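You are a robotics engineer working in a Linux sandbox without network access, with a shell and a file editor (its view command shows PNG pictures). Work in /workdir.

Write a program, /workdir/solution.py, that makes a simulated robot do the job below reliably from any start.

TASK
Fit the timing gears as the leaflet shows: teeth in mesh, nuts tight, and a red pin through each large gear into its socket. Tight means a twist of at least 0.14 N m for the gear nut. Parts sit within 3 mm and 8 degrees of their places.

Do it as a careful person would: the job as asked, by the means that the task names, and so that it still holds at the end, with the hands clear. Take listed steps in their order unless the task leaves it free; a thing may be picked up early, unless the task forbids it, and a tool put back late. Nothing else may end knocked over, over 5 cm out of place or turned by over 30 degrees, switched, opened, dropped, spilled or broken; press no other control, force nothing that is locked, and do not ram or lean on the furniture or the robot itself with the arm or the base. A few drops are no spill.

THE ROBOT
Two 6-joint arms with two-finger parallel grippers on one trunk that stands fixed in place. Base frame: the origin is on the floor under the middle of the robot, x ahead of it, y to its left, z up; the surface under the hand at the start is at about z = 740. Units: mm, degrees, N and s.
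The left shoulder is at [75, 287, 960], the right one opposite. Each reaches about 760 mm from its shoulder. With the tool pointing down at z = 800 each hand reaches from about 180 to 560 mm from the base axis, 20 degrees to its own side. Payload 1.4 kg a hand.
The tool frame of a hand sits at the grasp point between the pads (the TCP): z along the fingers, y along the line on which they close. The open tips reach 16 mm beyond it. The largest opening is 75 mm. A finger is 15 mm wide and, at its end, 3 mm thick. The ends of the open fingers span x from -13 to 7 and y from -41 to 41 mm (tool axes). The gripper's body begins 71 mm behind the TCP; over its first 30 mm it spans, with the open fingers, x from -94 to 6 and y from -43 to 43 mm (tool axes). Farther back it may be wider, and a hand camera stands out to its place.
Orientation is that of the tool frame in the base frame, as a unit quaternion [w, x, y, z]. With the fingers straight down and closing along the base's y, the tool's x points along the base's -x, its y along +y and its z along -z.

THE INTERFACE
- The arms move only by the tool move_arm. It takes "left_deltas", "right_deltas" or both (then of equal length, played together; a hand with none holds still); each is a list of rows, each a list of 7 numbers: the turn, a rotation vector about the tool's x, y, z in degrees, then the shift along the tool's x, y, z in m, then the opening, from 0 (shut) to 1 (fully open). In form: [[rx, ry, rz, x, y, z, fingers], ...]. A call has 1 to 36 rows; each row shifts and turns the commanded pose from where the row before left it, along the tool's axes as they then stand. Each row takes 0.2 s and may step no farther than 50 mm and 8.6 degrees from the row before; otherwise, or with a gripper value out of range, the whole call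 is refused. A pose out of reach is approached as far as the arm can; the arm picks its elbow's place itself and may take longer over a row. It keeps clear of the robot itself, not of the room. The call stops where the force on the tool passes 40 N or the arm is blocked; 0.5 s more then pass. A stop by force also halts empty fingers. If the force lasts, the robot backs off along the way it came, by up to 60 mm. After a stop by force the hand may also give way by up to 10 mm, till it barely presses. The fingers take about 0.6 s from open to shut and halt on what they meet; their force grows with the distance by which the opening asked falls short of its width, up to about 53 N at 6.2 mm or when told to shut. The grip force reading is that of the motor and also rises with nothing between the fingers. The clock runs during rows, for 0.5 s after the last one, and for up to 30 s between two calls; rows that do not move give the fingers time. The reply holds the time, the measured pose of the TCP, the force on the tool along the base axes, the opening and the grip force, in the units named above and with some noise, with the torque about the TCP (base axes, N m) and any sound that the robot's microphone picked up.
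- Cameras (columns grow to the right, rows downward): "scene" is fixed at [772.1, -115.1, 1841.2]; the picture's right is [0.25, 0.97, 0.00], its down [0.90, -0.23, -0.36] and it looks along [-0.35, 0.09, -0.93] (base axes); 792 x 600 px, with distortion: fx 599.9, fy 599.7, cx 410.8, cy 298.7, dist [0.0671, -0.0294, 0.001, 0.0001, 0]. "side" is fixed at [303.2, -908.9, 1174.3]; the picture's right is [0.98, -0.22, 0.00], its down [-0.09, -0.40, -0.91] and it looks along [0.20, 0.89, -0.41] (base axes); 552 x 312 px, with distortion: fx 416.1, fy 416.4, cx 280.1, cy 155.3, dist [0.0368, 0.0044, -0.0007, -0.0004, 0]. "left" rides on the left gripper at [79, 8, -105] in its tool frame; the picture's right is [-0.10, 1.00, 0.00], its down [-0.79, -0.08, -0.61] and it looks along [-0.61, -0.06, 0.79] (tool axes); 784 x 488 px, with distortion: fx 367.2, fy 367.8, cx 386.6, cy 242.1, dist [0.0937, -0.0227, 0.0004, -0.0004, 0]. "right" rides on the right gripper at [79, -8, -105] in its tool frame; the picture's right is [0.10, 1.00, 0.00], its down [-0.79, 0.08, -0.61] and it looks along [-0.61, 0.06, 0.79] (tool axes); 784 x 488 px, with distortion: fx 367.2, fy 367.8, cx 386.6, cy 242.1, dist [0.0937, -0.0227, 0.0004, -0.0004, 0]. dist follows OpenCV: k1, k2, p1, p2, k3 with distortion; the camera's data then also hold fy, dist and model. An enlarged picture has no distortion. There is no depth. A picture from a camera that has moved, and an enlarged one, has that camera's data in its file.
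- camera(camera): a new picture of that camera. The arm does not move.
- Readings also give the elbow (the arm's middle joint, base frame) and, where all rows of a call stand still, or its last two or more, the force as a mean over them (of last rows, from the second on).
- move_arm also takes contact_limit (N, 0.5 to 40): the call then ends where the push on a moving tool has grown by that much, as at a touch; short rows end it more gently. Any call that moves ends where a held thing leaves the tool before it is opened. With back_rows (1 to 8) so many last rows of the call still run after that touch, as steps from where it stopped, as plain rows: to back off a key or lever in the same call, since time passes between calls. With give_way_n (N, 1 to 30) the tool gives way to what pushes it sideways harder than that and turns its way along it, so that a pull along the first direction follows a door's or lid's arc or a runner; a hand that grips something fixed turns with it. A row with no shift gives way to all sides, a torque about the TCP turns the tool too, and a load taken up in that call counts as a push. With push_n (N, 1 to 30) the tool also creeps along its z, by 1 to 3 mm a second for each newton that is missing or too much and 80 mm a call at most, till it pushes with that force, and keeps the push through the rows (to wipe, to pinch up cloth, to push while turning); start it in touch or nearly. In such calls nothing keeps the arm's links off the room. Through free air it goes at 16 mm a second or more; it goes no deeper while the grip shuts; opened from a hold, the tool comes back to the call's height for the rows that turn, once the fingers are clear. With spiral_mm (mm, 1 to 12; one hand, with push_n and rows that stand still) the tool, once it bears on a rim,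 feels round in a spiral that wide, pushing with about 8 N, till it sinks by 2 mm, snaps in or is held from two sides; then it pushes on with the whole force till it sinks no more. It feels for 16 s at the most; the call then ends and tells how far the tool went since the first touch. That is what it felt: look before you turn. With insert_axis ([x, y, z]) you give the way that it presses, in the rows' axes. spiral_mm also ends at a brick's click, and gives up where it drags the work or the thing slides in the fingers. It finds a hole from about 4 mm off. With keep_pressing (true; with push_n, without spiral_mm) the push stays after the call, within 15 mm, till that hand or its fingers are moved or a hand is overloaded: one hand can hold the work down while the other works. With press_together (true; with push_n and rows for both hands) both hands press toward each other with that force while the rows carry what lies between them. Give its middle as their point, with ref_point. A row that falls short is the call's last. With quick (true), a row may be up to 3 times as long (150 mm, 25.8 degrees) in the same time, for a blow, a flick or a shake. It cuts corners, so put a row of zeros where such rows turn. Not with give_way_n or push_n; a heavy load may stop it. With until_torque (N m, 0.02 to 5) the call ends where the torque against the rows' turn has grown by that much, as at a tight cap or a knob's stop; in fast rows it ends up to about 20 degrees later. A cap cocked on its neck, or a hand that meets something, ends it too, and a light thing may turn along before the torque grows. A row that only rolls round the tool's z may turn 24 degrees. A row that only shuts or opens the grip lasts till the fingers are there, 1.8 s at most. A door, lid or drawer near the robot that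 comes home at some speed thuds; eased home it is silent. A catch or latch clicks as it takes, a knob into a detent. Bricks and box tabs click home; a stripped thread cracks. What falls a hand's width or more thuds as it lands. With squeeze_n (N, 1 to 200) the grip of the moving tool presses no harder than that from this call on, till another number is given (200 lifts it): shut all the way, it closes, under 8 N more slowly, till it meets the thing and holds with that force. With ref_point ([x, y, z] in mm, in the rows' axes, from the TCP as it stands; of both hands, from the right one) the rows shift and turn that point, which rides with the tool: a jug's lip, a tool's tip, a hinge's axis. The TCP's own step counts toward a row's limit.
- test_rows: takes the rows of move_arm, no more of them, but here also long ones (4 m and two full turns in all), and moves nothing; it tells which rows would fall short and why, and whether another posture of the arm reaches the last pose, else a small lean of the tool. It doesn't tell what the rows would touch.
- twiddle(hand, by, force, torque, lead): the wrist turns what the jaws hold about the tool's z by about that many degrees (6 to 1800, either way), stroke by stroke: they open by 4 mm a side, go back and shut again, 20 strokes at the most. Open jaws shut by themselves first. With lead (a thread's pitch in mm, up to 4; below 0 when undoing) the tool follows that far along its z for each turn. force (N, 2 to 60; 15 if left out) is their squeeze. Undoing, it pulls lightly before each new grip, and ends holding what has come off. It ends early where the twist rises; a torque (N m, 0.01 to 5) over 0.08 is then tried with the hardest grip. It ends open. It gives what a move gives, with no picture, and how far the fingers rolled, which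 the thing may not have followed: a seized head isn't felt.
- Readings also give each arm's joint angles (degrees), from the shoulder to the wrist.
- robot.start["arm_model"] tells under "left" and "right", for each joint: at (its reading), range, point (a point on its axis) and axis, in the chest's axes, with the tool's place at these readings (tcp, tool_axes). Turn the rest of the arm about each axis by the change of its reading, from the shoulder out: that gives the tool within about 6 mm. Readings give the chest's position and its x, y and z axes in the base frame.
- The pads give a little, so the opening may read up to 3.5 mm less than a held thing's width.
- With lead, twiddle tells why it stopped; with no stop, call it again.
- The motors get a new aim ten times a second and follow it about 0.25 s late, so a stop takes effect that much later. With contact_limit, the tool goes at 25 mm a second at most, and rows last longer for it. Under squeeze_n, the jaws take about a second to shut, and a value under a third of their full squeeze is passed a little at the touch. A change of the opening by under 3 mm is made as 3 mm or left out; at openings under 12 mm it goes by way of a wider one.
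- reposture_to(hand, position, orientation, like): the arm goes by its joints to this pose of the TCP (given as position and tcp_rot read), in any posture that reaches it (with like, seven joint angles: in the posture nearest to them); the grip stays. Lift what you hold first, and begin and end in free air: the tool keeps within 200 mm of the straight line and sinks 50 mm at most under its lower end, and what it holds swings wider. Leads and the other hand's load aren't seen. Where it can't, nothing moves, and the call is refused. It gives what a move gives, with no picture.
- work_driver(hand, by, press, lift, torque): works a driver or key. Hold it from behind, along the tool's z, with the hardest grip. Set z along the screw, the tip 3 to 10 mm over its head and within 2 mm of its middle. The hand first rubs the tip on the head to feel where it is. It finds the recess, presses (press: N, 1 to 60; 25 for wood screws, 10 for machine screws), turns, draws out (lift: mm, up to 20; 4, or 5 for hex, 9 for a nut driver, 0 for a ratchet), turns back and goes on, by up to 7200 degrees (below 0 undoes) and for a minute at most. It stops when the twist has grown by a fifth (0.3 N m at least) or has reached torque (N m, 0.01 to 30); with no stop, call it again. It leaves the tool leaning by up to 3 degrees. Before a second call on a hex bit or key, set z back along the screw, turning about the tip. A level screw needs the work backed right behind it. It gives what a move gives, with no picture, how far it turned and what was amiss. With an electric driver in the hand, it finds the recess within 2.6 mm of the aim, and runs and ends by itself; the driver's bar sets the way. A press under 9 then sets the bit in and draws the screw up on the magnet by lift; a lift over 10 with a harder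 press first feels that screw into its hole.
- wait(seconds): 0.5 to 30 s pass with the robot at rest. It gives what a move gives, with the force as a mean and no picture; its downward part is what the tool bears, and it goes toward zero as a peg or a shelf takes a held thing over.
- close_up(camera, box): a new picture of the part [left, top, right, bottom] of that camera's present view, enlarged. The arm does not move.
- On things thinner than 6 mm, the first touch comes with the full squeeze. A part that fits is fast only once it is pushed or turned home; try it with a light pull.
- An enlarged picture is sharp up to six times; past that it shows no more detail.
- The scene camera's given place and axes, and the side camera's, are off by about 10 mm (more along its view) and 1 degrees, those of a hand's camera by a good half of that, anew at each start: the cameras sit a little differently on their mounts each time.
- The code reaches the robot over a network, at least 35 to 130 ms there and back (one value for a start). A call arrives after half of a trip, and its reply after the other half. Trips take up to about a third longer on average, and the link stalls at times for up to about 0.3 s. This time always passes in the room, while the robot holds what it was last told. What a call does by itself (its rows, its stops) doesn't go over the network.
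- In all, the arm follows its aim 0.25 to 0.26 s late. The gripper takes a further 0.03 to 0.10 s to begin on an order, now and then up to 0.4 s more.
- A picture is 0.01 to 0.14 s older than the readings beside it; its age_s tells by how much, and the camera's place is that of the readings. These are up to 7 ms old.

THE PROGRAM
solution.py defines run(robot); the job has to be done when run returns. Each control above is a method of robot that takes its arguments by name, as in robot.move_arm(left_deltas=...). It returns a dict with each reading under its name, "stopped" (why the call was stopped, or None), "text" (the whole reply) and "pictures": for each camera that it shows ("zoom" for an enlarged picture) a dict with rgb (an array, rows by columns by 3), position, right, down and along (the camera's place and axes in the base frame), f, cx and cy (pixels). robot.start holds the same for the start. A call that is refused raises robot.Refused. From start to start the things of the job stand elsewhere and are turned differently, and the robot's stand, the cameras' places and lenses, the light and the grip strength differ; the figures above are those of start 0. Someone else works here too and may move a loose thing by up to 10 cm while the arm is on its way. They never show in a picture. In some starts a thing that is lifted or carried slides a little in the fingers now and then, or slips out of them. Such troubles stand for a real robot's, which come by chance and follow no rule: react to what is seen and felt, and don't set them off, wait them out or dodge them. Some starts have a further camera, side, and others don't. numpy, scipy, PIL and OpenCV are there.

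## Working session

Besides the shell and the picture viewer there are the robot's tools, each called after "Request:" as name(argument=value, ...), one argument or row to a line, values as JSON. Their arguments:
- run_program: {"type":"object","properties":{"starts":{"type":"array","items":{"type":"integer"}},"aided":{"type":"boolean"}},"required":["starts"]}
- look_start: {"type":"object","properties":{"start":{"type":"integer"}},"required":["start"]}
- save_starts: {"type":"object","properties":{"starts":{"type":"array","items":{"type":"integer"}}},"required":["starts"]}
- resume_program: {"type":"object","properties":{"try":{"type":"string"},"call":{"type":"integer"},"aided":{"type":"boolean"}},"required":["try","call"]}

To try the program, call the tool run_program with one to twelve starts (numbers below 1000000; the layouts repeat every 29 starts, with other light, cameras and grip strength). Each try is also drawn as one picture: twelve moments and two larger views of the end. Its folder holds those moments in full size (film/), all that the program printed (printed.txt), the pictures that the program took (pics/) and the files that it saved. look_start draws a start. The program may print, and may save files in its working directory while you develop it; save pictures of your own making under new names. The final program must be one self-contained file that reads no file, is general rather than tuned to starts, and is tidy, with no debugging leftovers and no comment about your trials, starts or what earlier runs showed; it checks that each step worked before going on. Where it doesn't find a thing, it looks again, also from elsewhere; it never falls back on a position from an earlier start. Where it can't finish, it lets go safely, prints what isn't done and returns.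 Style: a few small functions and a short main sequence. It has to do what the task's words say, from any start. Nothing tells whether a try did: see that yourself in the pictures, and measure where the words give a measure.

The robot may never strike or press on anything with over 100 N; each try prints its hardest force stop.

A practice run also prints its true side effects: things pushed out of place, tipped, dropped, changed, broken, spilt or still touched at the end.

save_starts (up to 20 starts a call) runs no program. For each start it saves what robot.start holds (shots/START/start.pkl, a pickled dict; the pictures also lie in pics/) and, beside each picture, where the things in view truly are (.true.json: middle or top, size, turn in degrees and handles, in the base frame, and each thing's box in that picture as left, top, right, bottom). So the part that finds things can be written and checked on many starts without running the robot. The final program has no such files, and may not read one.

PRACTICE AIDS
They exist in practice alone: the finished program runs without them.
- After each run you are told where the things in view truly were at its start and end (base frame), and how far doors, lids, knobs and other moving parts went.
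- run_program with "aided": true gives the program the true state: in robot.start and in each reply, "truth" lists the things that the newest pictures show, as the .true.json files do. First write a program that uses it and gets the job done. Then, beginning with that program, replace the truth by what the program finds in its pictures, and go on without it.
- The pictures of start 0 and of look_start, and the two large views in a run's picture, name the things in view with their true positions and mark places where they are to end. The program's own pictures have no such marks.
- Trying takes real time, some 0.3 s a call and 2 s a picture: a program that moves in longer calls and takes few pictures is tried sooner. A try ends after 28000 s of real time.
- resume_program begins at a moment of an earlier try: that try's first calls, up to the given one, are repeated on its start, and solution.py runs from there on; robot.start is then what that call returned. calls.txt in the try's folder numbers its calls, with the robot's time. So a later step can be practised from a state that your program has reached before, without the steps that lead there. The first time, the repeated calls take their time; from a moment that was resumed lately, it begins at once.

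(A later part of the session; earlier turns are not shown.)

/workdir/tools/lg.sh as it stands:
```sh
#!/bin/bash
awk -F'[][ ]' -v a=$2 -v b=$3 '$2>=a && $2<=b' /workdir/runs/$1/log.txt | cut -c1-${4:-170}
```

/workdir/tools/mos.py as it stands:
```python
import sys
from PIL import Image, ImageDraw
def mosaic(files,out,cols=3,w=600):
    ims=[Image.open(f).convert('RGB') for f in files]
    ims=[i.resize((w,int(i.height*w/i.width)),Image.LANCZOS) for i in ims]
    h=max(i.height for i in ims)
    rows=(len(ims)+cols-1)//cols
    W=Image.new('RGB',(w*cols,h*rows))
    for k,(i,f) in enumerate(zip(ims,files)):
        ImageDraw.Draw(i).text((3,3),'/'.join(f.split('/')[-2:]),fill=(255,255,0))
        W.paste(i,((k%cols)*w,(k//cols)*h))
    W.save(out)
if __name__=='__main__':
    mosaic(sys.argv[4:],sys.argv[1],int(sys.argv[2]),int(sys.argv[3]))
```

Request:
run_program(
  starts=[63,76,50,54,55,56,60,52,57,59,62,64],
)

```text
start 63: the program ran to its end; ended at 1708 s after 1068 calls; force stops 0; side effects: none; picture: runs/043_start63/film.png
truly, at the start (base frame, mm): idler bush middle [297.0, 175.0, 752.0], turned -51.0 degrees; idler gear middle [314.0, 366.0, 752.0], turned 110.0 degrees; gear washer middle [415.0, -266.0, 754.0], turned -90.0 degrees; crank gear middle [286.0, 84.0, 752.0], turned 92.0 degrees; gear washer middle [415.0, -322.0, 754.0], turned -90.0 degrees; cam gear middle [480.0, 250.0, 752.0], turned 52.0 degrees; gear washer middle [416.0, -365.0, 753.0], turned -86.0 degrees; pump gear middle [306.0, -296.0, 752.0], turned -8.0 degrees; gear washer middle [415.0, -434.0, 754.0], turned -90.0 degrees; timing pin middle [425.0, -536.0, 766.0], turned 61.0 degrees; timing pin middle [564.0, -419.0, 766.0], turned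 -32.0 degrees; gear nut middle [257.0, -141.0, 746.0], turned 15.0 degrees; gear nut middle [263.0, -428.0, 746.0], turned 35.0 degrees; gear nut middle [373.0, -456.0, 746.0], turned 180.0 degrees; gear nut middle [679.0, -340.0, 746.0], turned 137.0 degrees; timing case middle [425.0, -48.0, 771.0], turned -90.0 degrees
truly, at the end (base frame, mm): idler bush middle [429.0, -50.0, 770.0], turned -52.0 degrees; idler gear middle [429.0, -49.0, 770.0], turned 36.0 degrees; gear washer middle [455.0, 22.0, 784.0], turned -49.0 degrees; crank gear middle [373.0, -50.0, 770.0], turned 44.0 degrees; gear washer middle [429.0, -51.0, 784.0], turned -120.0 degrees; cam gear middle [455.0, 23.0, 770.0], turned 66.0 degrees; gear washer middle [456.0, -122.0, 784.0], turned -145.0 degrees; pump gear middle [455.0, -122.0, 770.0], turned -74.0 degrees; gear washer middle [374.0, -50.0, 784.0], turned -54.0 degrees; timing pin middle [463.0, -148.0, 774.0], turned 23.0 degrees; timing pin middle [466.0, 47.0, 774.0], turned 39.0 degrees; gear nut middle [456.0, 22.0, 793.0], turned 34.0 degrees; gear nut middle [373.0, -50.0, 793.0], turned 123.0 degrees; gear nut middle [455.0, -122.0, 793.0], turned -139.0 degrees; gear nut middle [429.0, -50.0, 793.0], turned 172.0 degrees
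end 20 calls 1068 real 2652

start 76: the program ran to its end; ended at 2071 s after 1248 calls; force stops 0; side effects: none; picture: runs/043_start76/film.png
truly, at the start (base frame, mm): idler bush middle [665.0, 463.0, 752.0], turned -155.0 degrees; idler gear middle [386.0, 354.0, 752.0], turned -33.0 degrees; gear washer middle [467.0, -129.0, 753.0], turned -93.0 degrees; crank gear middle [310.0, -49.0, 752.0], turned -70.0 degrees; gear washer middle [465.0, -172.0, 754.0], turned -90.0 degrees; cam gear middle [551.0, 311.0, 752.0], turned -7.0 degrees; gear washer middle [465.0, -228.0, 754.0], turned -90.0 degrees; pump gear middle [761.0, -227.0, 752.0], turned 157.0 degrees; gear washer middle [464.0, -279.0, 754.0], turned -94.0 degrees; timing pin middle [615.0, -9.0, 766.0], turned -138.0 degrees; timing pin middle [537.0, -124.0, 766.0], turned -56.0 degrees; gear nut middle [302.0, 61.0, 746.0], turned -8.0 degrees; gear nut middle [602.0, -109.0, 746.0], turned 163.0 degrees; gear nut middle [407.0, -277.0, 746.0], turned -144.0 degrees; gear nut middle [330.0, -115.0, 746.0], turned 25.0 degrees; timing case middle [475.0, 102.0, 771.0], turned -90.0 degrees
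truly, at the end (base frame, mm): idler bush middle [479.0, 100.0, 770.0], turned -175.0 degrees; idler gear middle [479.0, 100.0, 770.0], turned -57.0 degrees; gear washer middle [505.0, 172.0, 784.0], turned 152.0 degrees; crank gear middle [423.0, 100.0, 770.0], turned -36.0 degrees; gear washer middle [479.0, 99.0, 784.0], turned -51.0 degrees; cam gear middle [505.0, 172.0, 770.0], turned 66.0 degrees; gear washer middle [506.0, 27.0, 784.0], turned -50.0 degrees; pump gear middle [506.0, 28.0, 770.0], turned -75.0 degrees; gear washer middle [423.0, 99.0, 784.0], turned -45.0 degrees; timing pin middle [516.0, 197.0, 774.0], turned -9.0 degrees; timing pin middle [513.0, 2.0, 774.0], turned 4.0 degrees; gear nut middle [505.0, 172.0, 793.0], turned 2.0 degrees; gear nut middle [479.0, 100.0, 793.0], turned -178.0 degrees; gear nut middle [423.0, 100.0, 793.0], turned -107.0 degrees; gear nut middle [506.0, 28.0, 793.0], turned 53.0 degrees
T6[402] the washer is not where it should be
end 20 calls 1248 real 3134

start 50: the program ran to its end; ended at 2147 s after 1252 calls; force stops 0; side effects: none; picture: runs/043_start50/film.png
truly, at the start (base frame, mm): idler bush middle [577.0, 250.0, 752.0], turned 45.0 degrees; idler gear middle [515.0, 400.0, 752.0], turned 111.0 degrees; gear washer middle [515.0, -216.0, 754.0], turned -90.0 degrees; crank gear middle [624.0, 375.0, 752.0], turned 132.0 degrees; gear washer middle [514.0, -280.0, 754.0], turned -88.0 degrees; cam gear middle [438.0, 218.0, 752.0], turned 114.0 degrees; gear washer middle [515.0, -328.0, 754.0], turned -90.0 degrees; pump gear middle [617.0, -240.0, 752.0], turned -134.0 degrees; gear washer middle [515.0, -374.0, 754.0], turned -91.0 degrees; timing pin middle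 [452.0, -243.0, 766.0], turned -94.0 degrees; timing pin middle [440.0, -475.0, 766.0], turned 105.0 degrees; gear nut middle [425.0, -191.0, 746.0], turned 102.0 degrees; gear nut middle [350.0, -253.0, 746.0], turned -133.0 degrees; gear nut middle [553.0, -458.0, 746.0], turned -121.0 degrees; gear nut middle [418.0, -367.0, 746.0], turned 164.0 degrees; timing case middle [525.0, 2.0, 771.0], turned -90.0 degrees
truly, at the end (base frame, mm): idler bush middle [529.0, 0.0, 770.0], turned 20.0 degrees; idler gear middle [529.0, 1.0, 770.0], turned 51.0 degrees; gear washer middle [555.0, 72.0, 784.0], turned -50.0 degrees; crank gear middle [474.0, 0.0, 770.0], turned 96.0 degrees; gear washer middle [529.0, -1.0, 784.0], turned -118.0 degrees; cam gear middle [555.0, 72.0, 770.0], turned 66.0 degrees; gear washer middle [556.0, -72.0, 784.0], turned -121.0 degrees; pump gear middle [556.0, -72.0, 770.0], turned -73.0 degrees; gear washer middle [473.0, 0.0, 784.0], turned -52.0 degrees; timing pin middle [566.0, 97.0, 774.0], turned -34.0 degrees; timing pin middle [563.0, -98.0, 774.0], turned -166.0 degrees; gear nut middle [555.0, 72.0, 793.0], turned 109.0 degrees; gear nut middle [529.0, 0.0, 793.0], turned -128.0 degrees; gear nut middle [473.0, 0.0, 793.0], turned -61.0 degrees; gear nut middle [556.0, -72.0, 793.0], turned 167.0 degrees
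end 20 calls 1252 real 3436

start 54: the program ran to its end; ended at 1870 s after 1184 calls; force stops 0; side effects: none; picture: runs/043_start54/film.png
truly, at the start (base frame, mm): idler bush middle [282.0, 383.0, 752.0], turned 148.0 degrees; idler gear middle [335.0, 472.0, 752.0], turned -10.0 degrees; gear washer middle [415.0, -116.0, 754.0], turned -90.0 degrees; crank gear middle [352.0, 330.0, 752.0], turned 43.0 degrees; gear washer middle [415.0, -172.0, 754.0], turned -90.0 degrees; cam gear middle [505.0, 388.0, 752.0], turned 105.0 degrees; gear washer middle [415.0, -228.0, 754.0], turned -90.0 degrees; pump gear middle [497.0, -139.0, 752.0], turned -172.0 degrees; gear washer middle [415.0, -284.0, 754.0], turned -90.0 degrees; timing pin middle [571.0, -6.0, 766.0], turned -131.0 degrees; timing pin middle [456.0, -403.0, 766.0], turned -34.0 degrees; gear nut middle [626.0, -106.0, 746.0], turned -68.0 degrees; gear nut middle [607.0, -318.0, 746.0], turned -159.0 degrees; gear nut middle [324.0, -84.0, 746.0], turned -165.0 degrees; gear nut middle [257.0, -143.0, 746.0], turned -79.0 degrees; timing case middle [425.0, 102.0, 771.0], turned -90.0 degrees
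truly, at the end (base frame, mm): idler bush middle [429.0, 100.0, 770.0], turned 76.0 degrees; idler gear middle [429.0, 100.0, 770.0], turned -74.0 degrees; gear washer middle [455.0, 172.0, 784.0], turned -50.0 degrees; crank gear middle [373.0, 100.0, 770.0], turned 19.0 degrees; gear washer middle [429.0, 99.0, 784.0], turned -40.0 degrees; cam gear middle [455.0, 173.0, 770.0], turned 66.0 degrees; gear washer middle [456.0, 27.0, 784.0], turned -49.0 degrees; pump gear middle [456.0, 28.0, 770.0], turned -73.0 degrees; gear washer middle [373.0, 100.0, 784.0], turned -41.0 degrees; timing pin middle [466.0, 198.0, 774.0], turned 169.0 degrees; timing pin middle [464.0, 2.0, 774.0], turned 66.0 degrees; gear nut middle [429.0, 100.0, 793.0], turned -71.0 degrees; gear nut middle [373.0, 100.0, 793.0], turned -109.0 degrees; gear nut middle [455.0, 173.0, 793.0], turned -119.0 degrees; gear nut middle [456.0, 28.0, 793.0], turned -97.0 degrees
T2[116] the large gear is not where it should be
T14[773] the nut is not in the grip
end 20 calls 1184 real 2732

start 55: the program ran to its end; ended at 302 s after 285 calls; force stops 0; side effects: none; picture: runs/043_start55/film.png
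truly, at the start (base frame, mm): idler bush middle [327.0, 294.0, 752.0], turned 44.0 degrees; idler gear middle [479.0, 418.0, 752.0], turned -151.0 degrees; gear washer middle [365.0, -166.0, 754.0], turned -90.0 degrees; crank gear middle [468.0, 291.0, 752.0], turned -142.0 degrees; gear washer middle [365.0, -222.0, 754.0], turned -90.0 degrees; cam gear middle [206.0, 115.0, 752.0], turned 170.0 degrees; gear washer middle [365.0, -278.0, 754.0], turned -90.0 degrees; pump gear middle [221.0, -256.0, 752.0], turned -4.0 degrees; gear washer middle [364.0, -340.0, 754.0], turned -89.0 degrees; timing pin middle [418.0, -300.0, 766.0], turned 62.0 degrees; timing pin middle [430.0, -117.0, 766.0], turned 72.0 degrees; gear nut middle [246.0, -348.0, 746.0], turned -139.0 degrees; gear nut middle [607.0, -316.0, 746.0], turned -46.0 degrees; gear nut middle [277.0, -163.0, 746.0], turned -123.0 degrees; gear nut middle [514.0, -244.0, 746.0], turned 149.0 degrees; timing case middle [375.0, 52.0, 771.0], turned -90.0 degrees
truly, at the end (base frame, mm): idler bush middle [380.0, 50.0, 770.0], turned 5.0 degrees; idler gear middle [479.0, 418.0, 752.0], turned -151.0 degrees; gear washer middle [365.0, -166.0, 754.0], turned -90.0 degrees; crank gear middle [468.0, 291.0, 752.0], turned -142.0 degrees; gear washer middle [365.0, -222.0, 754.0], turned -90.0 degrees; cam gear middle [202.0, 40.0, 752.0], turned 169.0 degrees; gear washer middle [365.0, -278.0, 754.0], turned -90.0 degrees; pump gear middle [221.0, -256.0, 752.0], turned -4.0 degrees; gear washer middle [364.0, -340.0, 754.0], turned -89.0 degrees; timing pin middle [418.0, -300.0, 766.0], turned 62.0 degrees; timing pin middle [430.0, -117.0, 766.0], turned 72.0 degrees; gear nut middle [246.0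, -348.0, 746.0], turned -139.0 degrees; gear nut middle [607.0, -316.0, 746.0], turned -46.0 degrees; gear nut middle [277.0, -163.0, 746.0], turned -123.0 degrees; gear nut middle [514.0, -244.0, 746.0], turned 149.0 degrees
T2[109] the large gear is not where it should be
T2[142] the large gear is not where it should be
T2[176] the large gear is not where it should be
T2[211] the large gear is not where it should be
T2[246] the large gear is not where it should be
T2[282] the large gear is not where it should be
Stopped because the large gear is not where it should be. Not done: fit gear cam, fit gear idler, fit gear pump, fit gear crank, fit washer cam, fit washer idler, fit washer pump, fit washer crank, start nut cam, tighten nut cam, start nut idler, tighten nut idler, start nut pump, tighten nut pump, start nut crank, tighten nut crank, fit pin cam, fit pin pump.
end 3 calls 285 real 373

start 56: the program ran to its end; ended at 1858 s after 1169 calls; force stops 0; side effects: none; picture: runs/043_start56/film.png
truly, at the start (base frame, mm): idler bush middle [622.0, 55.0, 752.0], turned -27.0 degrees; idler gear middle [553.0, 355.0, 752.0], turned 28.0 degrees; gear washer middle [465.0, -266.0, 754.0], turned -90.0 degrees; crank gear middle [426.0, 244.0, 752.0], turned -106.0 degrees; gear washer middle [465.0, -322.0, 754.0], turned -90.0 degrees; cam gear middle [559.0, 168.0, 752.0], turned 117.0 degrees; gear washer middle [464.0, -378.0, 754.0], turned -90.0 degrees; pump gear middle [536.0, -568.0, 752.0], turned -89.0 degrees; gear washer middle [465.0, -434.0, 754.0], turned -90.0 degrees; timing pin middle [542.0, -483.0, 766.0], turned -126.0 degrees; timing pin middle [658.0, -373.0, 766.0], turned -67.0 degrees; gear nut middle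 [520.0, -419.0, 746.0], turned -159.0 degrees; gear nut middle [401.0, -552.0, 746.0], turned 158.0 degrees; gear nut middle [328.0, -176.0, 746.0], turned 180.0 degrees; gear nut middle [347.0, -235.0, 746.0], turned 68.0 degrees; timing case middle [475.0, -48.0, 771.0], turned -90.0 degrees
truly, at the end (base frame, mm): idler bush middle [481.0, -51.0, 770.0], turned -50.0 degrees; idler gear middle [482.0, -51.0, 770.0], turned -27.0 degrees; gear washer middle [507.0, 21.0, 784.0], turned -50.0 degrees; crank gear middle [425.0, -52.0, 770.0], turned -109.0 degrees; gear washer middle [481.0, -52.0, 784.0], turned -60.0 degrees; cam gear middle [506.0, 22.0, 770.0], turned 67.0 degrees; gear washer middle [508.0, -123.0, 784.0], turned -69.0 degrees; pump gear middle [509.0, -123.0, 770.0], turned -74.0 degrees; gear washer middle [426.0, -52.0, 784.0], turned -60.0 degrees; timing pin middle [516.0, -149.0, 774.0], turned -146.0 degrees; timing pin middle [517.0, 46.0, 774.0], turned 4.0 degrees; gear nut middle [508.0, -123.0, 793.0], turned -139.0 degrees; gear nut middle [425.0, -52.0, 793.0], turned -129.0 degrees; gear nut middle [507.0, 22.0, 793.0], turned -178.0 degrees; gear nut middle [481.0, -51.0, 793.0], turned 54.0 degrees
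T16[938] the nut is not where it should be
end 20 calls 1169 real 2950

start 60: the program ran to its end; ended at 2237 s after 1439 calls; force stops 0; side effects: none; picture: runs/043_start60/film.png
truly, at the start (base frame, mm): idler bush middle [434.0, 249.0, 752.0], turned -17.0 degrees; idler gear middle [496.0, 170.0, 752.0], turned -13.0 degrees; gear washer middle [515.0, -316.0, 754.0], turned -90.0 degrees; crank gear middle [664.0, 114.0, 752.0], turned 150.0 degrees; gear washer middle [515.0, -372.0, 754.0], turned -90.0 degrees; cam gear middle [333.0, -166.0, 752.0], turned -116.0 degrees; gear washer middle [515.0, -428.0, 754.0], turned -90.0 degrees; pump gear middle [750.0, -401.0, 752.0], turned 20.0 degrees; gear washer middle [515.0, -484.0, 754.0], turned -90.0 degrees; timing pin middle [649.0, -565.0, 766.0], turned 54.0 degrees; timing pin middle [461.0, -315.0, 766.0], turned 168.0 degrees; gear nut middle [667.0, -63.0, 746.0], turned 50.0 degrees; gear nut middle [449.0, -461.0, 746.0], turned 138.0 degrees; gear nut middle [404.0, -338.0, 746.0], turned -120.0 degrees; gear nut middle [359.0, -321.0, 746.0], turned 100.0 degrees
truly, at the end (base frame, mm): idler bush middle [531.0, -100.0, 770.0], turned -88.0 degrees; idler gear middle [531.0, -100.0, 770.0], turned -27.0 degrees; gear washer middle [557.0, -28.0, 784.0], turned -63.0 degrees; crank gear middle [475.0, -100.0, 770.0], turned 94.0 degrees; gear washer middle [530.0, -100.0, 784.0], turned -71.0 degrees; cam gear middle [558.0, -28.0, 770.0], turned 66.0 degrees; gear washer middle [557.0, -173.0, 784.0], turned -81.0 degrees; pump gear middle [556.0, -172.0, 770.0], turned -74.0 degrees; gear washer middle [474.0, -99.0, 784.0], turned -69.0 degrees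; timing pin middle [564.0, -198.0, 774.0], turned 23.0 degrees; timing pin middle [569.0, -3.0, 774.0], turned -144.0 degrees; gear nut middle [558.0, -28.0, 793.0], turned 47.0 degrees; gear nut middle [475.0, -100.0, 793.0], turned 161.0 degrees; gear nut middle [531.0, -100.0, 793.0], turned -78.0 degrees; gear nut middle [556.0, -172.0, 793.0], turned 93.0 degrees
end 20 calls 1439 real 3413

start 52: the program ran to its end; ended at 2376 s after 1484 calls; force stops 0; side effects: none; picture: runs/043_start52/film.png
truly, at the start (base frame, mm): idler bush middle [454.0, 162.0, 752.0], turned 113.0 degrees; idler gear middle [708.0, 397.0, 752.0], turned -18.0 degrees; gear washer middle [515.0, -266.0, 754.0], turned -90.0 degrees; crank gear middle [456.0, 241.0, 752.0], turned 45.0 degrees; gear washer middle [515.0, -322.0, 754.0], turned -90.0 degrees; cam gear middle [655.0, 179.0, 752.0], turned 154.0 degrees; gear washer middle [515.0, -378.0, 754.0], turned -90.0 degrees; pump gear middle [611.0, -282.0, 752.0], turned -99.0 degrees; gear washer middle [515.0, -434.0, 754.0], turned -90.0 degrees; timing pin middle [333.0, -231.0, 766.0], turned -149.0 degrees; timing pin middle [639.0, -343.0, 747.0], turned -10.0 degrees; gear nut middle [614.0, -555.0, 746.0], turned -74.0 degrees; gear nut middle [463.0, -267.0, 746.0], turned 117.0 degrees; gear nut middle [519.0, -526.0, 746.0], turned 37.0 degrees; gear nut middle [391.0, -181.0, 746.0], turned 61.0 degrees; timing case middle [525.0, -48.0, 771.0], turned -90.0 degrees
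truly, at the end (base frame, mm): idler bush middle [529.0, -51.0, 770.0], turned 94.0 degrees; idler gear middle [530.0, -51.0, 770.0], turned -89.0 degrees; gear washer middle [555.0, 22.0, 784.0], turned -62.0 degrees; crank gear middle [474.0, -51.0, 770.0], turned 41.0 degrees; gear washer middle [529.0, -51.0, 784.0], turned -61.0 degrees; cam gear middle [556.0, 22.0, 770.0], turned 66.0 degrees; gear washer middle [555.0, -123.0, 784.0], turned -70.0 degrees; pump gear middle [556.0, -123.0, 770.0], turned -73.0 degrees; gear washer middle [473.0, -51.0, 784.0], turned -57.0 degrees; timing pin middle [567.0, 47.0, 774.0], turned -170.0 degrees; timing pin middle [564.0, -149.0, 774.0], turned 22.0 degrees; gear nut middle [474.0, -51.0, 793.0], turned -24.0 degrees; gear nut middle [530.0, -51.0, 793.0], turned 111.0 degrees; gear nut middle [556.0, -123.0, 793.0], turned 85.0 degrees; gear nut middle [556.0, 22.0, 793.0], turned 45.0 degrees
T19[1329] the pin doesn't go in
T19[1417] the pin doesn't go home
end 20 calls 1484 real 3876

start 57: the program ran to its end; ended at 2376 s after 1309 calls; force stops 0; side effects: none; picture: runs/043_start57/film.png
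truly, at the start (base frame, mm): idler bush middle [746.0, 396.0, 752.0], turned -102.0 degrees; idler gear middle [544.0, 455.0, 752.0], turned -55.0 degrees; gear washer middle [515.0, -166.0, 754.0], turned -90.0 degrees; crank gear middle [359.0, 178.0, 752.0], turned -164.0 degrees; gear washer middle [515.0, -222.0, 754.0], turned -90.0 degrees; cam gear middle [616.0, 281.0, 752.0], turned 157.0 degrees; gear washer middle [515.0, -278.0, 754.0], turned -90.0 degrees; pump gear middle [602.0, -177.0, 752.0], turned 14.0 degrees; gear washer middle [515.0, -334.0, 754.0], turned -90.0 degrees; timing pin middle [615.0, -442.0, 766.0], turned 98.0 degrees; timing pin middle [345.0, -211.0, 766.0], turned 78.0 degrees; gear nut middle [401.0, -417.0, 746.0], turned 168.0 degrees; gear nut middle [414.0, -313.0, 746.0], turned -14.0 degrees; gear nut middle [711.0, -151.0, 746.0], turned -18.0 degrees; gear nut middle [369.0, -143.0, 746.0], turned -1.0 degrees; timing case middle [525.0, 52.0, 771.0], turned -90.0 degrees
truly, at the end (base frame, mm): idler bush middle [529.0, 49.0, 770.0], turned -138.0 degrees; idler gear middle [530.0, 49.0, 770.0], turned -107.0 degrees; gear washer middle [556.0, 122.0, 784.0], turned -51.0 degrees; crank gear middle [473.0, 50.0, 770.0], turned -157.0 degrees; gear washer middle [529.0, 49.0, 784.0], turned -52.0 degrees; cam gear middle [556.0, 122.0, 770.0], turned 67.0 degrees; gear washer middle [555.0, -23.0, 784.0], turned -61.0 degrees; pump gear middle [556.0, -23.0, 770.0], turned -72.0 degrees; gear washer middle [473.0, 49.0, 784.0], turned -48.0 degrees; timing pin middle [564.0, -49.0, 774.0], turned -171.0 degrees; timing pin middle [566.0, 147.0, 774.0], turned 69.0 degrees; gear nut middle [474.0, 50.0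, 793.0], turned -117.0 degrees; gear nut middle [556.0, -23.0, 793.0], turned -10.0 degrees; gear nut middle [556.0, 122.0, 793.0], turned 0.0 degrees; gear nut middle [530.0, 50.0, 793.0], turned -9.0 degrees
end 20 calls 1309 real 3849

start 59: the program ran to its end; ended at 465 s after 398 calls; force stops 1, the hardest at 40 N; side effects: tg pump is still touched; picture: runs/043_start59/film.png
truly, at the start (base frame, mm): idler bush middle [390.0, 215.0, 752.0], turned 129.0 degrees; idler gear middle [546.0, 249.0, 752.0], turned -124.0 degrees; gear washer middle [515.0, -216.0, 754.0], turned -90.0 degrees; crank gear middle [376.0, 67.0, 752.0], turned -105.0 degrees; gear washer middle [515.0, -272.0, 754.0], turned -90.0 degrees; cam gear middle [673.0, 274.0, 752.0], turned -165.0 degrees; gear washer middle [515.0, -328.0, 754.0], turned -90.0 degrees; pump gear middle [759.0, -464.0, 752.0], turned 6.0 degrees; gear washer middle [515.0, -382.0, 754.0], turned -92.0 degrees; timing pin middle [400.0, -354.0, 766.0], turned 104.0 degrees; timing pin middle [386.0, -314.0, 766.0], turned -95.0 degrees; gear nut middle [585.0, -216.0, 746.0], turned 136.0 degrees; gear nut middle [704.0, -321.0, 746.0], turned 122.0 degrees; gear nut middle [378.0, -180.0, 746.0], turned -144.0 degrees; gear nut middle [422.0, -453.0, 746.0], turned -163.0 degrees; timing case middle [525.0, 2.0, 771.0], turned -90.0 degrees
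truly, at the end (base frame, mm): idler bush middle [530.0, 0.0, 770.0], turned 110.0 degrees; idler gear middle [530.0, 0.0, 770.0], turned -152.0 degrees; gear washer middle [515.0, -216.0, 754.0], turned -90.0 degrees; crank gear middle [376.0, 67.0, 752.0], turned -105.0 degrees; gear washer middle [515.0, -272.0, 754.0], turned -90.0 degrees; cam gear middle [556.0, 72.0, 770.0], turned 67.0 degrees; gear washer middle [515.0, -328.0, 754.0], turned -90.0 degrees; pump gear middle [424.0, -92.0, 752.0], turned 5.0 degrees; gear washer middle [515.0, -382.0, 754.0], turned -92.0 degrees; timing pin middle [400.0, -354.0, 766.0], turned 104.0 degrees; timing pin middle [386.0, -314.0, 766.0], turned -95.0 degrees; gear nut middle [585.0, -216.0, 746.0], turned 136.0 degrees; gear nut middle [704.0, -321.0, 746.0], turned 122.0 degrees; gear nut middle [378.0, -180.0, 746.0], turned -144.0 degrees; gear nut middle [422.0, -453.0, 746.0], turned -163.0 degrees; timing case middle [525.0, 2.0, 771.0], turned -90.0 degrees
T1[75] the bush is not where it should be
T4[285] the large gear is caught on something
T4[325] the fingers don't get round the large gear
T4[386] the arm is held up
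Stopped because the arm is held up. Not done: fit gear pump, fit gear crank, fit washer cam, fit washer idler, fit washer pump, fit washer crank, start nut cam, tighten nut cam, start nut idler, tighten nut idler, start nut pump, tighten nut pump, start nut crank, tighten nut crank, fit pin cam, fit pin pump.
end 5 calls 398 real 511

start 62: the program ran to its end; ended at 2624 s after 1728 calls; force stops 0; side effects: none; picture: runs/043_start62/film.png
truly, at the start (base frame, mm): idler bush middle [387.0, 170.0, 752.0], turned 155.0 degrees; idler gear middle [638.0, 451.0, 752.0], turned -5.0 degrees; gear washer middle [565.0, -216.0, 754.0], turned -90.0 degrees; crank gear middle [697.0, 355.0, 752.0], turned -37.0 degrees; gear washer middle [565.0, -272.0, 754.0], turned -90.0 degrees; cam gear middle [422.0, 270.0, 752.0], turned 96.0 degrees; gear washer middle [565.0, -328.0, 754.0], turned -90.0 degrees; pump gear middle [671.0, -244.0, 752.0], turned -145.0 degrees; gear washer middle [565.0, -384.0, 754.0], turned -90.0 degrees; timing pin middle [485.0, -300.0, 766.0], turned -95.0 degrees; timing pin middle [420.0, -262.0, 766.0], turned 155.0 degrees; gear nut middle [762.0, -149.0, 746.0], turned 151.0 degrees; gear nut middle [400.0, 0.0, 746.0], turned -141.0 degrees; gear nut middle [413.0, -63.0, 746.0], turned 28.0 degrees; gear nut middle [721.0, -100.0, 746.0], turned 143.0 degrees; timing case middle [575.0, 2.0, 771.0], turned -90.0 degrees
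truly, at the end (base frame, mm): idler bush middle [582.0, -2.0, 770.0], turned 140.0 degrees; idler gear middle [582.0, -2.0, 770.0], turned -56.0 degrees; gear washer middle [606.0, 70.0, 784.0], turned -61.0 degrees; crank gear middle [526.0, -4.0, 770.0], turned -59.0 degrees; gear washer middle [581.0, -3.0, 784.0], turned -59.0 degrees; cam gear middle [607.0, 71.0, 770.0], turned 68.0 degrees; gear washer middle [610.0, -74.0, 784.0], turned -71.0 degrees; pump gear middle [610.0, -74.0, 770.0], turned -74.0 degrees; gear washer middle [526.0, -4.0, 784.0], turned -58.0 degrees; timing pin middle [618.0, -100.0, 774.0], turned -55.0 degrees; timing pin middle [617.0, 96.0, 774.0], turned 166.0 degrees; gear nut middle [610.0, -74.0, 793.0], turned 161.0 degrees; gear nut middle [526.0, -3.0, 793.0], turned -137.0 degrees; gear nut middle [582.0, -2.0, 793.0], turned -7.0 degrees; gear nut middle [607.0, 71.0, 793.0], turned 104.0 degrees
T3[179] the idler gear is not in the grip
end 20 calls 1728 real 4110

start 64: the program ran to its end; ended at 2020 s after 1266 calls; force stops 1, the hardest at 49 N; side effects: none; picture: runs/043_start64/film.png
truly, at the start (base frame, mm): idler bush middle [294.0, 290.0, 752.0], turned -163.0 degrees; idler gear middle [432.0, 426.0, 752.0], turned 41.0 degrees; gear washer middle [415.0, -166.0, 754.0], turned -90.0 degrees; crank gear middle [416.0, 259.0, 752.0], turned -129.0 degrees; gear washer middle [413.0, -217.0, 754.0], turned -90.0 degrees; cam gear middle [562.0, 266.0, 752.0], turned 70.0 degrees; gear washer middle [415.0, -278.0, 754.0], turned -90.0 degrees; pump gear middle [297.0, -299.0, 752.0], turned 93.0 degrees; gear washer middle [415.0, -334.0, 754.0], turned -90.0 degrees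; timing pin middle [548.0, 48.0, 766.0], turned 7.0 degrees; timing pin middle [373.0, -220.0, 766.0], turned 135.0 degrees; gear nut middle [501.0, -408.0, 746.0], turned -171.0 degrees; gear nut middle [693.0, -271.0, 746.0], turned 70.0 degrees; gear nut middle [301.0, -401.0, 746.0], turned -61.0 degrees; gear nut middle [321.0, -125.0, 746.0], turned -41.0 degrees; timing case middle [425.0, 52.0, 771.0], turned -90.0 degrees
truly, at the end (base frame, mm): idler bush middle [429.0, 50.0, 770.0], turned -176.0 degrees; idler gear middle [429.0, 51.0, 770.0], turned 4.0 degrees; gear washer middle [456.0, 122.0, 784.0], turned -85.0 degrees; crank gear middle [373.0, 50.0, 770.0], turned -135.0 degrees; gear washer middle [429.0, 50.0, 784.0], turned -55.0 degrees; cam gear middle [456.0, 122.0, 770.0], turned 66.0 degrees; gear washer middle [454.0, -22.0, 784.0], turned -86.0 degrees; pump gear middle [455.0, -23.0, 770.0], turned -73.0 degrees; gear washer middle [373.0, 50.0, 784.0], turned -38.0 degrees; timing pin middle [466.0, 147.0, 774.0], turned 77.0 degrees; timing pin middle [463.0, -49.0, 774.0], turned -153.0 degrees; gear nut middle [455.0, -22.0, 793.0], turned -128.0 degrees; gear nut middle [429.0, 50.0, 793.0], turned 172.0 degrees; gear nut middle [373.0, 50.0, 793.0], turned 12.0 degrees; gear nut middle [456.0, 122.0, 793.0], turned 4.0 degrees
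T1[76] the bush is not where it should be
T3[196] the idler gear is not in the grip
T7[424] the washer is not in the grip
T8[505] the washer is not in the grip
T8[535] the washer is not in the grip
end 20 calls 1266 real 3030
```

```bash
cd /workdir; tools/lg.sh 043_start55 98 178 150 | grep -v "inspect scene" | head -70
```

```text
[98 t130]   press 1.4 n1 at (0.8 -1.3 16.9 y-40.1 t0.2) F [0.1, 0.3, 2.2]
[99 t130]   held 0.87 moved [ 0.06  0.01 -0.07 -0.09 -0.05  0.01]
[100 t130]   case left 0.84 innov [-0.35  0.96 -0.2 ]
[100 t130]   height_seen off [ 0.68 -0.56] z 16.7 tilt [-0.06  0.07] yaw 0.1
[100 t130]  > leave  left bush 
[103 t134]   > sits  left bush@(383.6 53.2 16.7 y-39.4 t0.1)  1.50
[105 t135]    case left 0.88 innov [ 0.07  0.11 -0.08]
[106 t135]    inspect left bush@(383.4 53.3 16.8 y-39.4 t0.2) 0.88 case:(0.5 -0.4 16.8 y-39.9 t0.2)
[106 t135]  ===== 2 fit_gear cam real 145 cpu 11
[106 t135]  > bring  large gear 
[106 t135]   plan_drawing None
[106 t135]   plan_move left pick (211.4 116.9 30.4 y-9.6 t168.0) goal (408.3 125.9 17.6 y66.8 t0.0) tool (407.3 123.4 48.1 y-113.2 t168.0) direct True
[109 t140]   poor fit 0.04 (208.7 117.3 -0.0 y170.4 t0.0)
[109 t140]   poor fit 0.04 (208.7 117.3 -0.0 y170.4 t0.0)
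[109 t140]   TROUBLE in inspect the large gear is not where it should be
[109 t140]  FAILED the large gear is not where it should be
[109 t140]  > free_hands 
[110 t148]  > survey 
[111 t148]   poor fit 0.03 (208.7 117.3 -0.0 y170.4 t0.0)
[111 t148]   TROUBLE in inspect the large gear is not where it should be
[133 t148]  survey missing [] clutter 721 places 146 shades [np.float64(0.59), np.float64(1.86)]
[133 t148]  > look_around 
[133 t148]  > bring  large gear 
[133 t148]   plan_drawing None
[133 t148]   plan_move left pick (207.9 41.9 30.4 y-0.9 t168.0) goal (408.3 125.9 17.6 y66.8 t0.0) tool (407.7 123.2 48.1 y-103.2 t168.0) direct True
[137 t162]   inspect left large gear@(204.7 42.3 -0.0 y169.1 t0.0) 0.54
[137 t162]   plan_drawing None
[137 t162]   plan_move left pick (207.4 42.3 30.4 y-0.9 t168.0) goal (408.3 125.9 17.6 y66.8 t0.0) tool (407.7 123.2 48.1 y-103.2 t168.0) direct True
[139 t164]   inspect left large gear@(204.2 42.4 0.0 y169.0 t0.0) 0.57
[142 t167]   poor fit 0.24 (204.2 42.4 0.0 y169.0 t0.0)
[142 t167]   poor fit 0.23 (204.2 42.4 0.0 y169.0 t0.0)
[142 t167]   TROUBLE in inspect the large gear is not where it should be
[142 t167]  FAILED the large gear is not where it should be
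[142 t167]  > free_hands 
[145 t178]  > survey 
[167 t178]  survey missing [] clutter 720 places 146 shades [np.float64(0.59), np.float64(1.86)]
[167 t178]  > look_around 
[167 t178]  > bring  large gear 
[167 t178]   plan_drawing None
[167 t178]   plan_move left pick (207.9 41.9 30.5 y-0.9 t168.0) goal (408.3 125.9 17.6 y66.8 t0.0) tool (407.7 123.2 48.1 y-103.2 t168.0) direct True
[171 t192]   inspect left large gear@(205.1 42.6 0.0 y169.0 t0.1) 0.54
[171 t192]   plan_drawing None
[171 t192]   plan_move left pick (207.9 42.5 30.5 y-1.0 t168.0) goal (408.3 125.9 17.6 y66.8 t0.0) tool (407.7 123.2 48.1 y-103.2 t168.0) direct True
[173 t194]   inspect left large gear@(205.0 42.5 0.0 y169.0 t0.1) 0.58
[176 t197]   poor fit 0.25 (205.0 42.5 0.0 y169.0 t0.1)
[176 t197]   poor fit 0.25 (205.0 42.5 0.0 y169.0 t0.1)
[176 t197]   TROUBLE in inspect the large gear is not where it should be
[176 t197]  FAILED the large gear is not where it should be
[176 t197]  > free_hands 
```

```bash
cd /workdir; tools/lg.sh 043_start59 215 400 190 | grep -v "inspect scene" | head -130
```

```text
[216 t256]   grasp_part width 33.3 off [ 0.41 -0.49 -0.24 -0.16  0.4  -0.12]
[220 t261]   held 0.96 moved [ 0.09  0.02  0.19 -0.2  -0.42  0.18]
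[224 t267]   held 0.92 moved [-0.01  0.    0.05 -0.    0.01 -0.02]
[225 t267]   case left 0.88 innov [ 0.98  1.52 -0.52]
[225 t267]  > enter  left (537.6 -2.1 17.6 y-26.7 t0.0) 62.00 1.50
[227 t269]   held 0.94 moved [-0.01 -0.01 -0.02 -0.   -0.01 -0.  ]
[228 t269]   case left 0.87 innov [-0.03  0.19 -0.54]
[228 t269]   height_seen off [ 2.12 -0.97] z 74.3 tilt [-0.04  0.06] yaw 0.1
[231 t272]   press 0.0 n1 at (-0.1 -0.3 55.5 y-26.6 t0.4) F [0.6, 0.1, -3.0]
[231 t272]  > enter  left (537.6 -2.1 17.6 y-26.7 t0.0) 43.30 1.00
[233 t273]   held 0.95 moved [-0.   -0.01  0.02  0.02 -0.    0.  ]
[234 t273]   case left 0.82 innov [-0.09  0.02 -0.11]
[234 t273]   height_seen off [ 0.4  -0.57] z 51.6 tilt [0.2  0.01] yaw 0.0
[236 t276]   press 0.0 n1 at (0.4 -0.0 38.6 y-26.5 t0.2) F [0.0, 0.2, -1.0]
[237 t276]   held 0.94 moved [-0.01  0.   -0.01 -0.02  0.02 -0.02]
[238 t276]   case left 0.81 innov [ 0.47 -0.2   0.53]
[238 t276]   height_seen off [ 0.43 -0.63] z 39.0 tilt [0.05 0.09] yaw 0.0
[238 t276]  > drive_home  left (537.6 -2.1 17.6 y-26.7 t0.0)
[239 t278]   press 4.0 n1 at (0.7 -0.7 36.7 y-26.6 t0.1) F [-1.1, 0.9, 3.3]
[240 t279]   press 4.0 n1 at (0.6 -0.7 36.3 y-26.6 t0.1) F [-0.7, 0.7, 4.2]
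[241 t279]   held 0.93 moved [-0.    0.    0.01  0.04  0.01  0.02]
[242 t279]   case left 0.82 innov [-0.   -0.07  0.36]
[242 t279]   height_seen off [ 0.68 -0.8 ] z 36.9 tilt [-0.02  0.13] yaw 0.0
[243 t283]   press 7.0 n4 at (0.9 -1.8 36.0 y-26.9 t0.2) F [1.6, 0.1, 6.1]
[245 t284]   held 0.92 moved [-0.    0.01  0.05 -0.02  0.04 -0.03]
[246 t284]   case left 0.82 innov [ 0.39  1.17 -0.48]
[246 t284]   height_seen off [ 1.14 -0.85] z 35.3 tilt [-0.1   0.28] yaw -0.2
[247 t288]   press 14.0 n4 at (1.1 -1.6 33.4 y-27.2 t0.2) F [0.1, 0.2, 12.7]
[248 t289]   press 5.0 n1 at (0.7 -0.6 32.9 y-27.0 t0.1) F [-1.1, 0.5, 0.6]
[249 t289]   held 0.91 moved [ 0.03 -0.01 -0.05 -0.02 -0.03 -0.02]
[250 t289]   case left 0.84 innov [ 0.25 -0.1  -0.25]
[250 t289]   height_seen off [ 1.06 -0.72] z 33.1 tilt [-0.23 -0.03] yaw -0.5
[251 t292]   press 19.0 n4 at (0.6 0.4 21.9 y-26.8 t0.2) F [-0.7, 1.5, 13.7]
[252 t294]   press 19.0 n4 at (0.8 -1.5 17.6 y-27.1 t0.3) F [0.3, -1.3, 16.8]
[253 t296]   press 5.0 n1 at (0.9 -1.1 18.1 y-27.0 t0.4) F [2.8, -1.0, 2.3]
[254 t296]   held 0.90 moved [ 0.03 -0.01 -0.01  0.04  0.42 -0.04]
[255 t296]   case left 0.85 innov [ 0.47  0.61 -0.15]
[255 t296]   height_seen off [ 1.09 -0.36] z 17.6 tilt [0.01 0.05] yaw -0.3
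[255 t296]  > leave  left idler 
[258 t300]   > sits  left idler gear@(538.7 -2.5 17.6 y-27.1 t0.0)  1.50
[260 t301]    case left 0.83 innov [ 0.18  0.51 -0.56]
[261 t301]    inspect left idler gear@(538.4 -2.3 17.6 y-27.1 t0.1) 0.91 case:(0.8 -0.2 17.6 y-27.0 t0.1)
[264 t305]  case left 0.83 innov [-0.2  -0.73 -0.06]
[265 t305]  inspect left large gear@(564.3 70.0 17.3 y66.7 t0.0) 0.89 case:(26.6 72.1 17.3 y66.8 t0.0)
[266 t305]  inspect left idler gear@(538.3 -2.1 17.7 y-27.1 t0.1) 0.92 case:(0.7 0.0 17.7 y-27.0 t0.1)
[266 t305]  see_gears timing [0.6]
[266 t305]  ===== 4 fit_gear pump real 358 cpu 22
[266 t305]  > bring  large gear 
[266 t305]   plan_drawing None
[266 t305]   plan_move right pick (753.7 -462.2 26.5 y-14.5 t123.1) goal (429.0 -103.8 0.0 y0.0 t0.0) tool (417.7 -99.7 26.5 y-20.0 t123.0) direct False
[273 t326]   inspect right large gear@(765.9 -471.2 -0.0 y5.3 t0.1) 0.91
[273 t326]   plan_drawing None
[273 t326]   plan_move right pick (754.2 -468.2 26.5 y-14.7 t123.0) goal (429.0 -103.8 0.0 y0.0 t0.0) tool (417.7 -99.7 26.5 y-20.0 t123.0) direct False
[277 t330]   inspect right large gear@(766.4 -470.2 -0.0 y5.3 t0.1) 0.91
[280 t332]   inspect right large gear@(766.2 -470.6 -0.1 y5.3 t0.0) 0.78
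[282 t335]   grasp_part width 29.0 off [ 0.14 -0.34  0.22  0.15 -0.02 -0.1 ]
[283 t338]   !! stopped in row 8 (right hand): the arm was blocked; the commanded pose is now the measured one
[285 t340]   TROUBLE in bring the large gear is caught on something
[285 t340]  FAILED the large gear is caught on something
[285 t340]  > free_hands 
[286 t348]  > survey 
[287 t348]   poor fit 0.06 (743.1 -464.7 40.2 y5.2 t7.0)
[287 t348]   TROUBLE in inspect the large gear is not where it should be
[307 t348]  survey missing [] clutter 244 places 161 shades [np.float64(0.47), np.float64(1.23)]
[307 t348]  > look_around 
[307 t348]  > bring  large gear 
[307 t348]   plan_drawing None
[307 t348]   plan_move right pick (728.4 -455.9 26.8 y-14.4 t125.0) goal (380.6 186.5 0.0 y45.0 t0.0) tool (370.0 181.6 26.9 y25.0 t125.0) direct False
[312 t364]   inspect right large gear@(738.9 -464.5 -0.0 y5.4 t0.0) 0.83
[312 t364]   plan_drawing None
[312 t364]   plan_move right pick (727.6 -461.5 26.8 y-14.6 t125.0) goal (380.6 186.5 0.0 y45.0 t0.0) tool (370.0 181.6 26.9 y25.0 t125.0) direct False
[316 t369]   inspect right large gear@(739.6 -463.6 -0.0 y5.4 t0.0) 0.88
[320 t373]   inspect right large gear@(739.3 -463.5 -0.0 y5.5 t0.0) 0.79
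[325 t383]   TROUBLE in grasp_part the fingers don't get round the large gear
[325 t383]  FAILED the fingers don't get round the large gear
[325 t383]  > free_hands 
[328 t393]  > survey 
[348 t393]  survey missing [] clutter 244 places 161 shades [np.float64(0.47), np.float64(1.23)]
[348 t393]  > look_around 
[348 t393]  > bring  large gear 
[348 t393]   plan_drawing None
[348 t393]   plan_move right pick (728.4 -458.0 27.2 y-4.4 t127.0) goal (429.0 -103.8 0.0 y0.0 t0.0) tool (417.9 -101.8 27.2 y-10.0 t127.0) direct False
[353 t409]   inspect right large gear@(740.2 -463.4 -0.0 y5.7 t0.0) 0.88
[353 t409]   plan_drawing None
[353 t409]   plan_move right pick (728.6 -462.5 26.8 y-4.3 t125.0) goal (429.0 -103.8 0.0 y0.0 t0.0) tool (417.5 -101.8 26.9 y-10.0 t125.0) direct False
[358 t416]   inspect right large gear@(739.8 -462.9 0.0 y5.8 t0.1) 0.88
[362 t420]   inspect right large gear@(739.4 -463.0 -0.1 y5.6 t0.0) 0.79
[368 t432]   grasp_part width 29.0 off [-2.29 -0.17  1.82  0.58 -6.22 -0.84]
[371 t435]   held 0.74 moved [ 2.9   0.02  0.58 -0.65  5.66  1.4 ]
[371 t435]   > set_down  right (429.0 -103.8 0.0 y0.0 t0.0)
[374 t444]    held 0.68 moved [ 4.32  0.   -0.02  0.64  1.25 -1.24]
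[374 t444]    held 0.73 moved [ 4.48  0.01 -0.32  0.57  1.26 -1.28]
[376 t446]    !! stopped in row 3 (right hand): the force on the tool passed its limit at 40 N (the readings are from after the stop); the commanded pose is now the measured one
[376 t446]    press 5.0 n1 at (-92.9 -89.9 1.7 y0.1 t13.2) F [-0.9, 1.7, 1.1]
[379 t449]    !! right hand out of reach, approached as far as the arm can: row 1 (row 1: the arm would meet the robot's body; short by 12.0 mm and 1.0 degrees)
[379 t449]   plan_drawing None
[379 t449]   plan_move right pick (442.2 -98.1 29.9 y70.0 t150.0) goal (563.6 -74.1 17.6 y-73.3 t0.0) tool (556.9 -73.7 47.5 y-3.3 t150.0) direct True
[380 t450]   !! right hand out of reach, approached as far as the arm can: row 1 (row 1: the arm would meet the robot's body; short by 22.0 mm and 0.0 degrees)
[381 t451]   !! right hand out of reach, approached as far as the arm can: row 1 (row 1: the arm would meet the robot's body; short by 22.0 mm and 0.0 degrees)
[382 t452]   !! right hand out of reach, approached as far as the arm can: row 1 (row 1: the arm would meet the robot's body; short by 25.0 mm and 0.0 degrees)
[383 t453]   !! right hand out of reach, approached as far as the arm can: row 1 (row 1: the arm would meet the robot's body; short by 23.0 mm and 0.0 degrees)
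[384 t454]   !! right hand out of reach, approached as far as the arm can: row 1 (row 1: the arm would meet the robot's body; short by 26.0 mm and 0.0 degrees)
[385 t454]   !! right hand out of reach, approached as far as the arm can: row 1 (row 1: the arm would meet the robot's body; short by 21.0 mm and 0.0 degrees)
[386 t455]   !! right hand out of reach, approached as far as the arm can: row 1 (row 1: the arm would meet the robot's body; short by 26.0 mm and 0.0 degrees)
[386 t455]   TROUBLE in swing the arm is held up
[386 t455]  FAILED the arm is held up
[386 t455]  > free_hands 
[387 t456]   !! right hand out of reach, approached as far as the arm can: row 1 (row 1: the arm would meet the robot's body; short by 22.0 mm and 0.0 degrees)
[388 t457]   !! right hand out of reach, approached as far as the arm can: row 1 (row 1: the arm would meet the robot's body; short by 23.0 mm and 1.0 degrees)
[389 t458]   !! right hand out of reach, approached as far as the arm can: row 1 (row 1: the arm would meet the robot's body; short by 21.0 mm and 0.0 degrees)
[390 t458]   !! right hand out of reach, approached as far as the arm can: row 1 (row 1: the arm would meet the robot's body; short by 23.0 mm and 1.0 degrees)
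[391 t459]   !! right hand out of reach, approached as far as the arm can: row 1 (row 1: the arm would meet the robot's body; short by 22.0 mm and 0.0 degrees)
[392 t460]   !! right hand out of reach, approached as far as the arm can: row 1 (row 1: the arm would meet the robot's body; short by 23.0 mm and 1.0 degrees)
[392 t460]   TROUBLE in swing the arm is held up
[392 t460]  > free_hands 
[393 t461]   !! right hand out of reach, approached as far as the arm can: row 1 (row 1: the arm would meet the robot's body; short by 22.0 mm and 0.0 degrees)
[394 t462]   !! right hand out of reach, approached as far as the arm can: row 1 (row 1: the arm would meet the robot's body; short by 21.0 mm and 1.0 degrees)
[395 t462]   !! right hand out of reach, approached as far as the arm can: row 1 (row 1: the arm would meet the robot's body; short by 22.0 mm and 0.0 degrees)
[396 t463]   !! right hand out of reach, approached as far as the arm can: row 1 (row 1: the arm would meet the robot's body; short by 23.0 mm and 1.0 degrees)
[397 t464]   !! right hand out of reach, approached as far as the arm can: row 1 (row 1: the arm would meet the robot's body; short by 22.0 mm and 0.0 degrees)
[398 t465]   !! right hand out of reach, approached as far as the arm can: row 1 (row 1: the arm would meet the robot's body; short by 22.0 mm and 1.0 degrees)
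[398 t465]   TROUBLE in swing the arm is held up
[398 t465]  END
```

```bash
cd /workdir/tools; python3 mos.py ../pics/a.png 3 600 ../runs/043_start55/ov/0137_1.jpg ../runs/043_start55/ov/0139_1.jpg ../runs/043_start55/ov/0142_1.jpg ../runs/043_start59/ov/0280_1.jpg ../runs/043_start59/ov/0320_1.jpg ../runs/043_start59/ov/0374_2.jpg; ls ../runs/043_start59/film
```

```text
00_0s.png
01_23s.png
02_46s.png
03_76s.png
04_103s.png
05_136s.png
06_167s.png
07_212s.png
08_249s.png
09_314s.png
10_368s.png
11_465s.png
```

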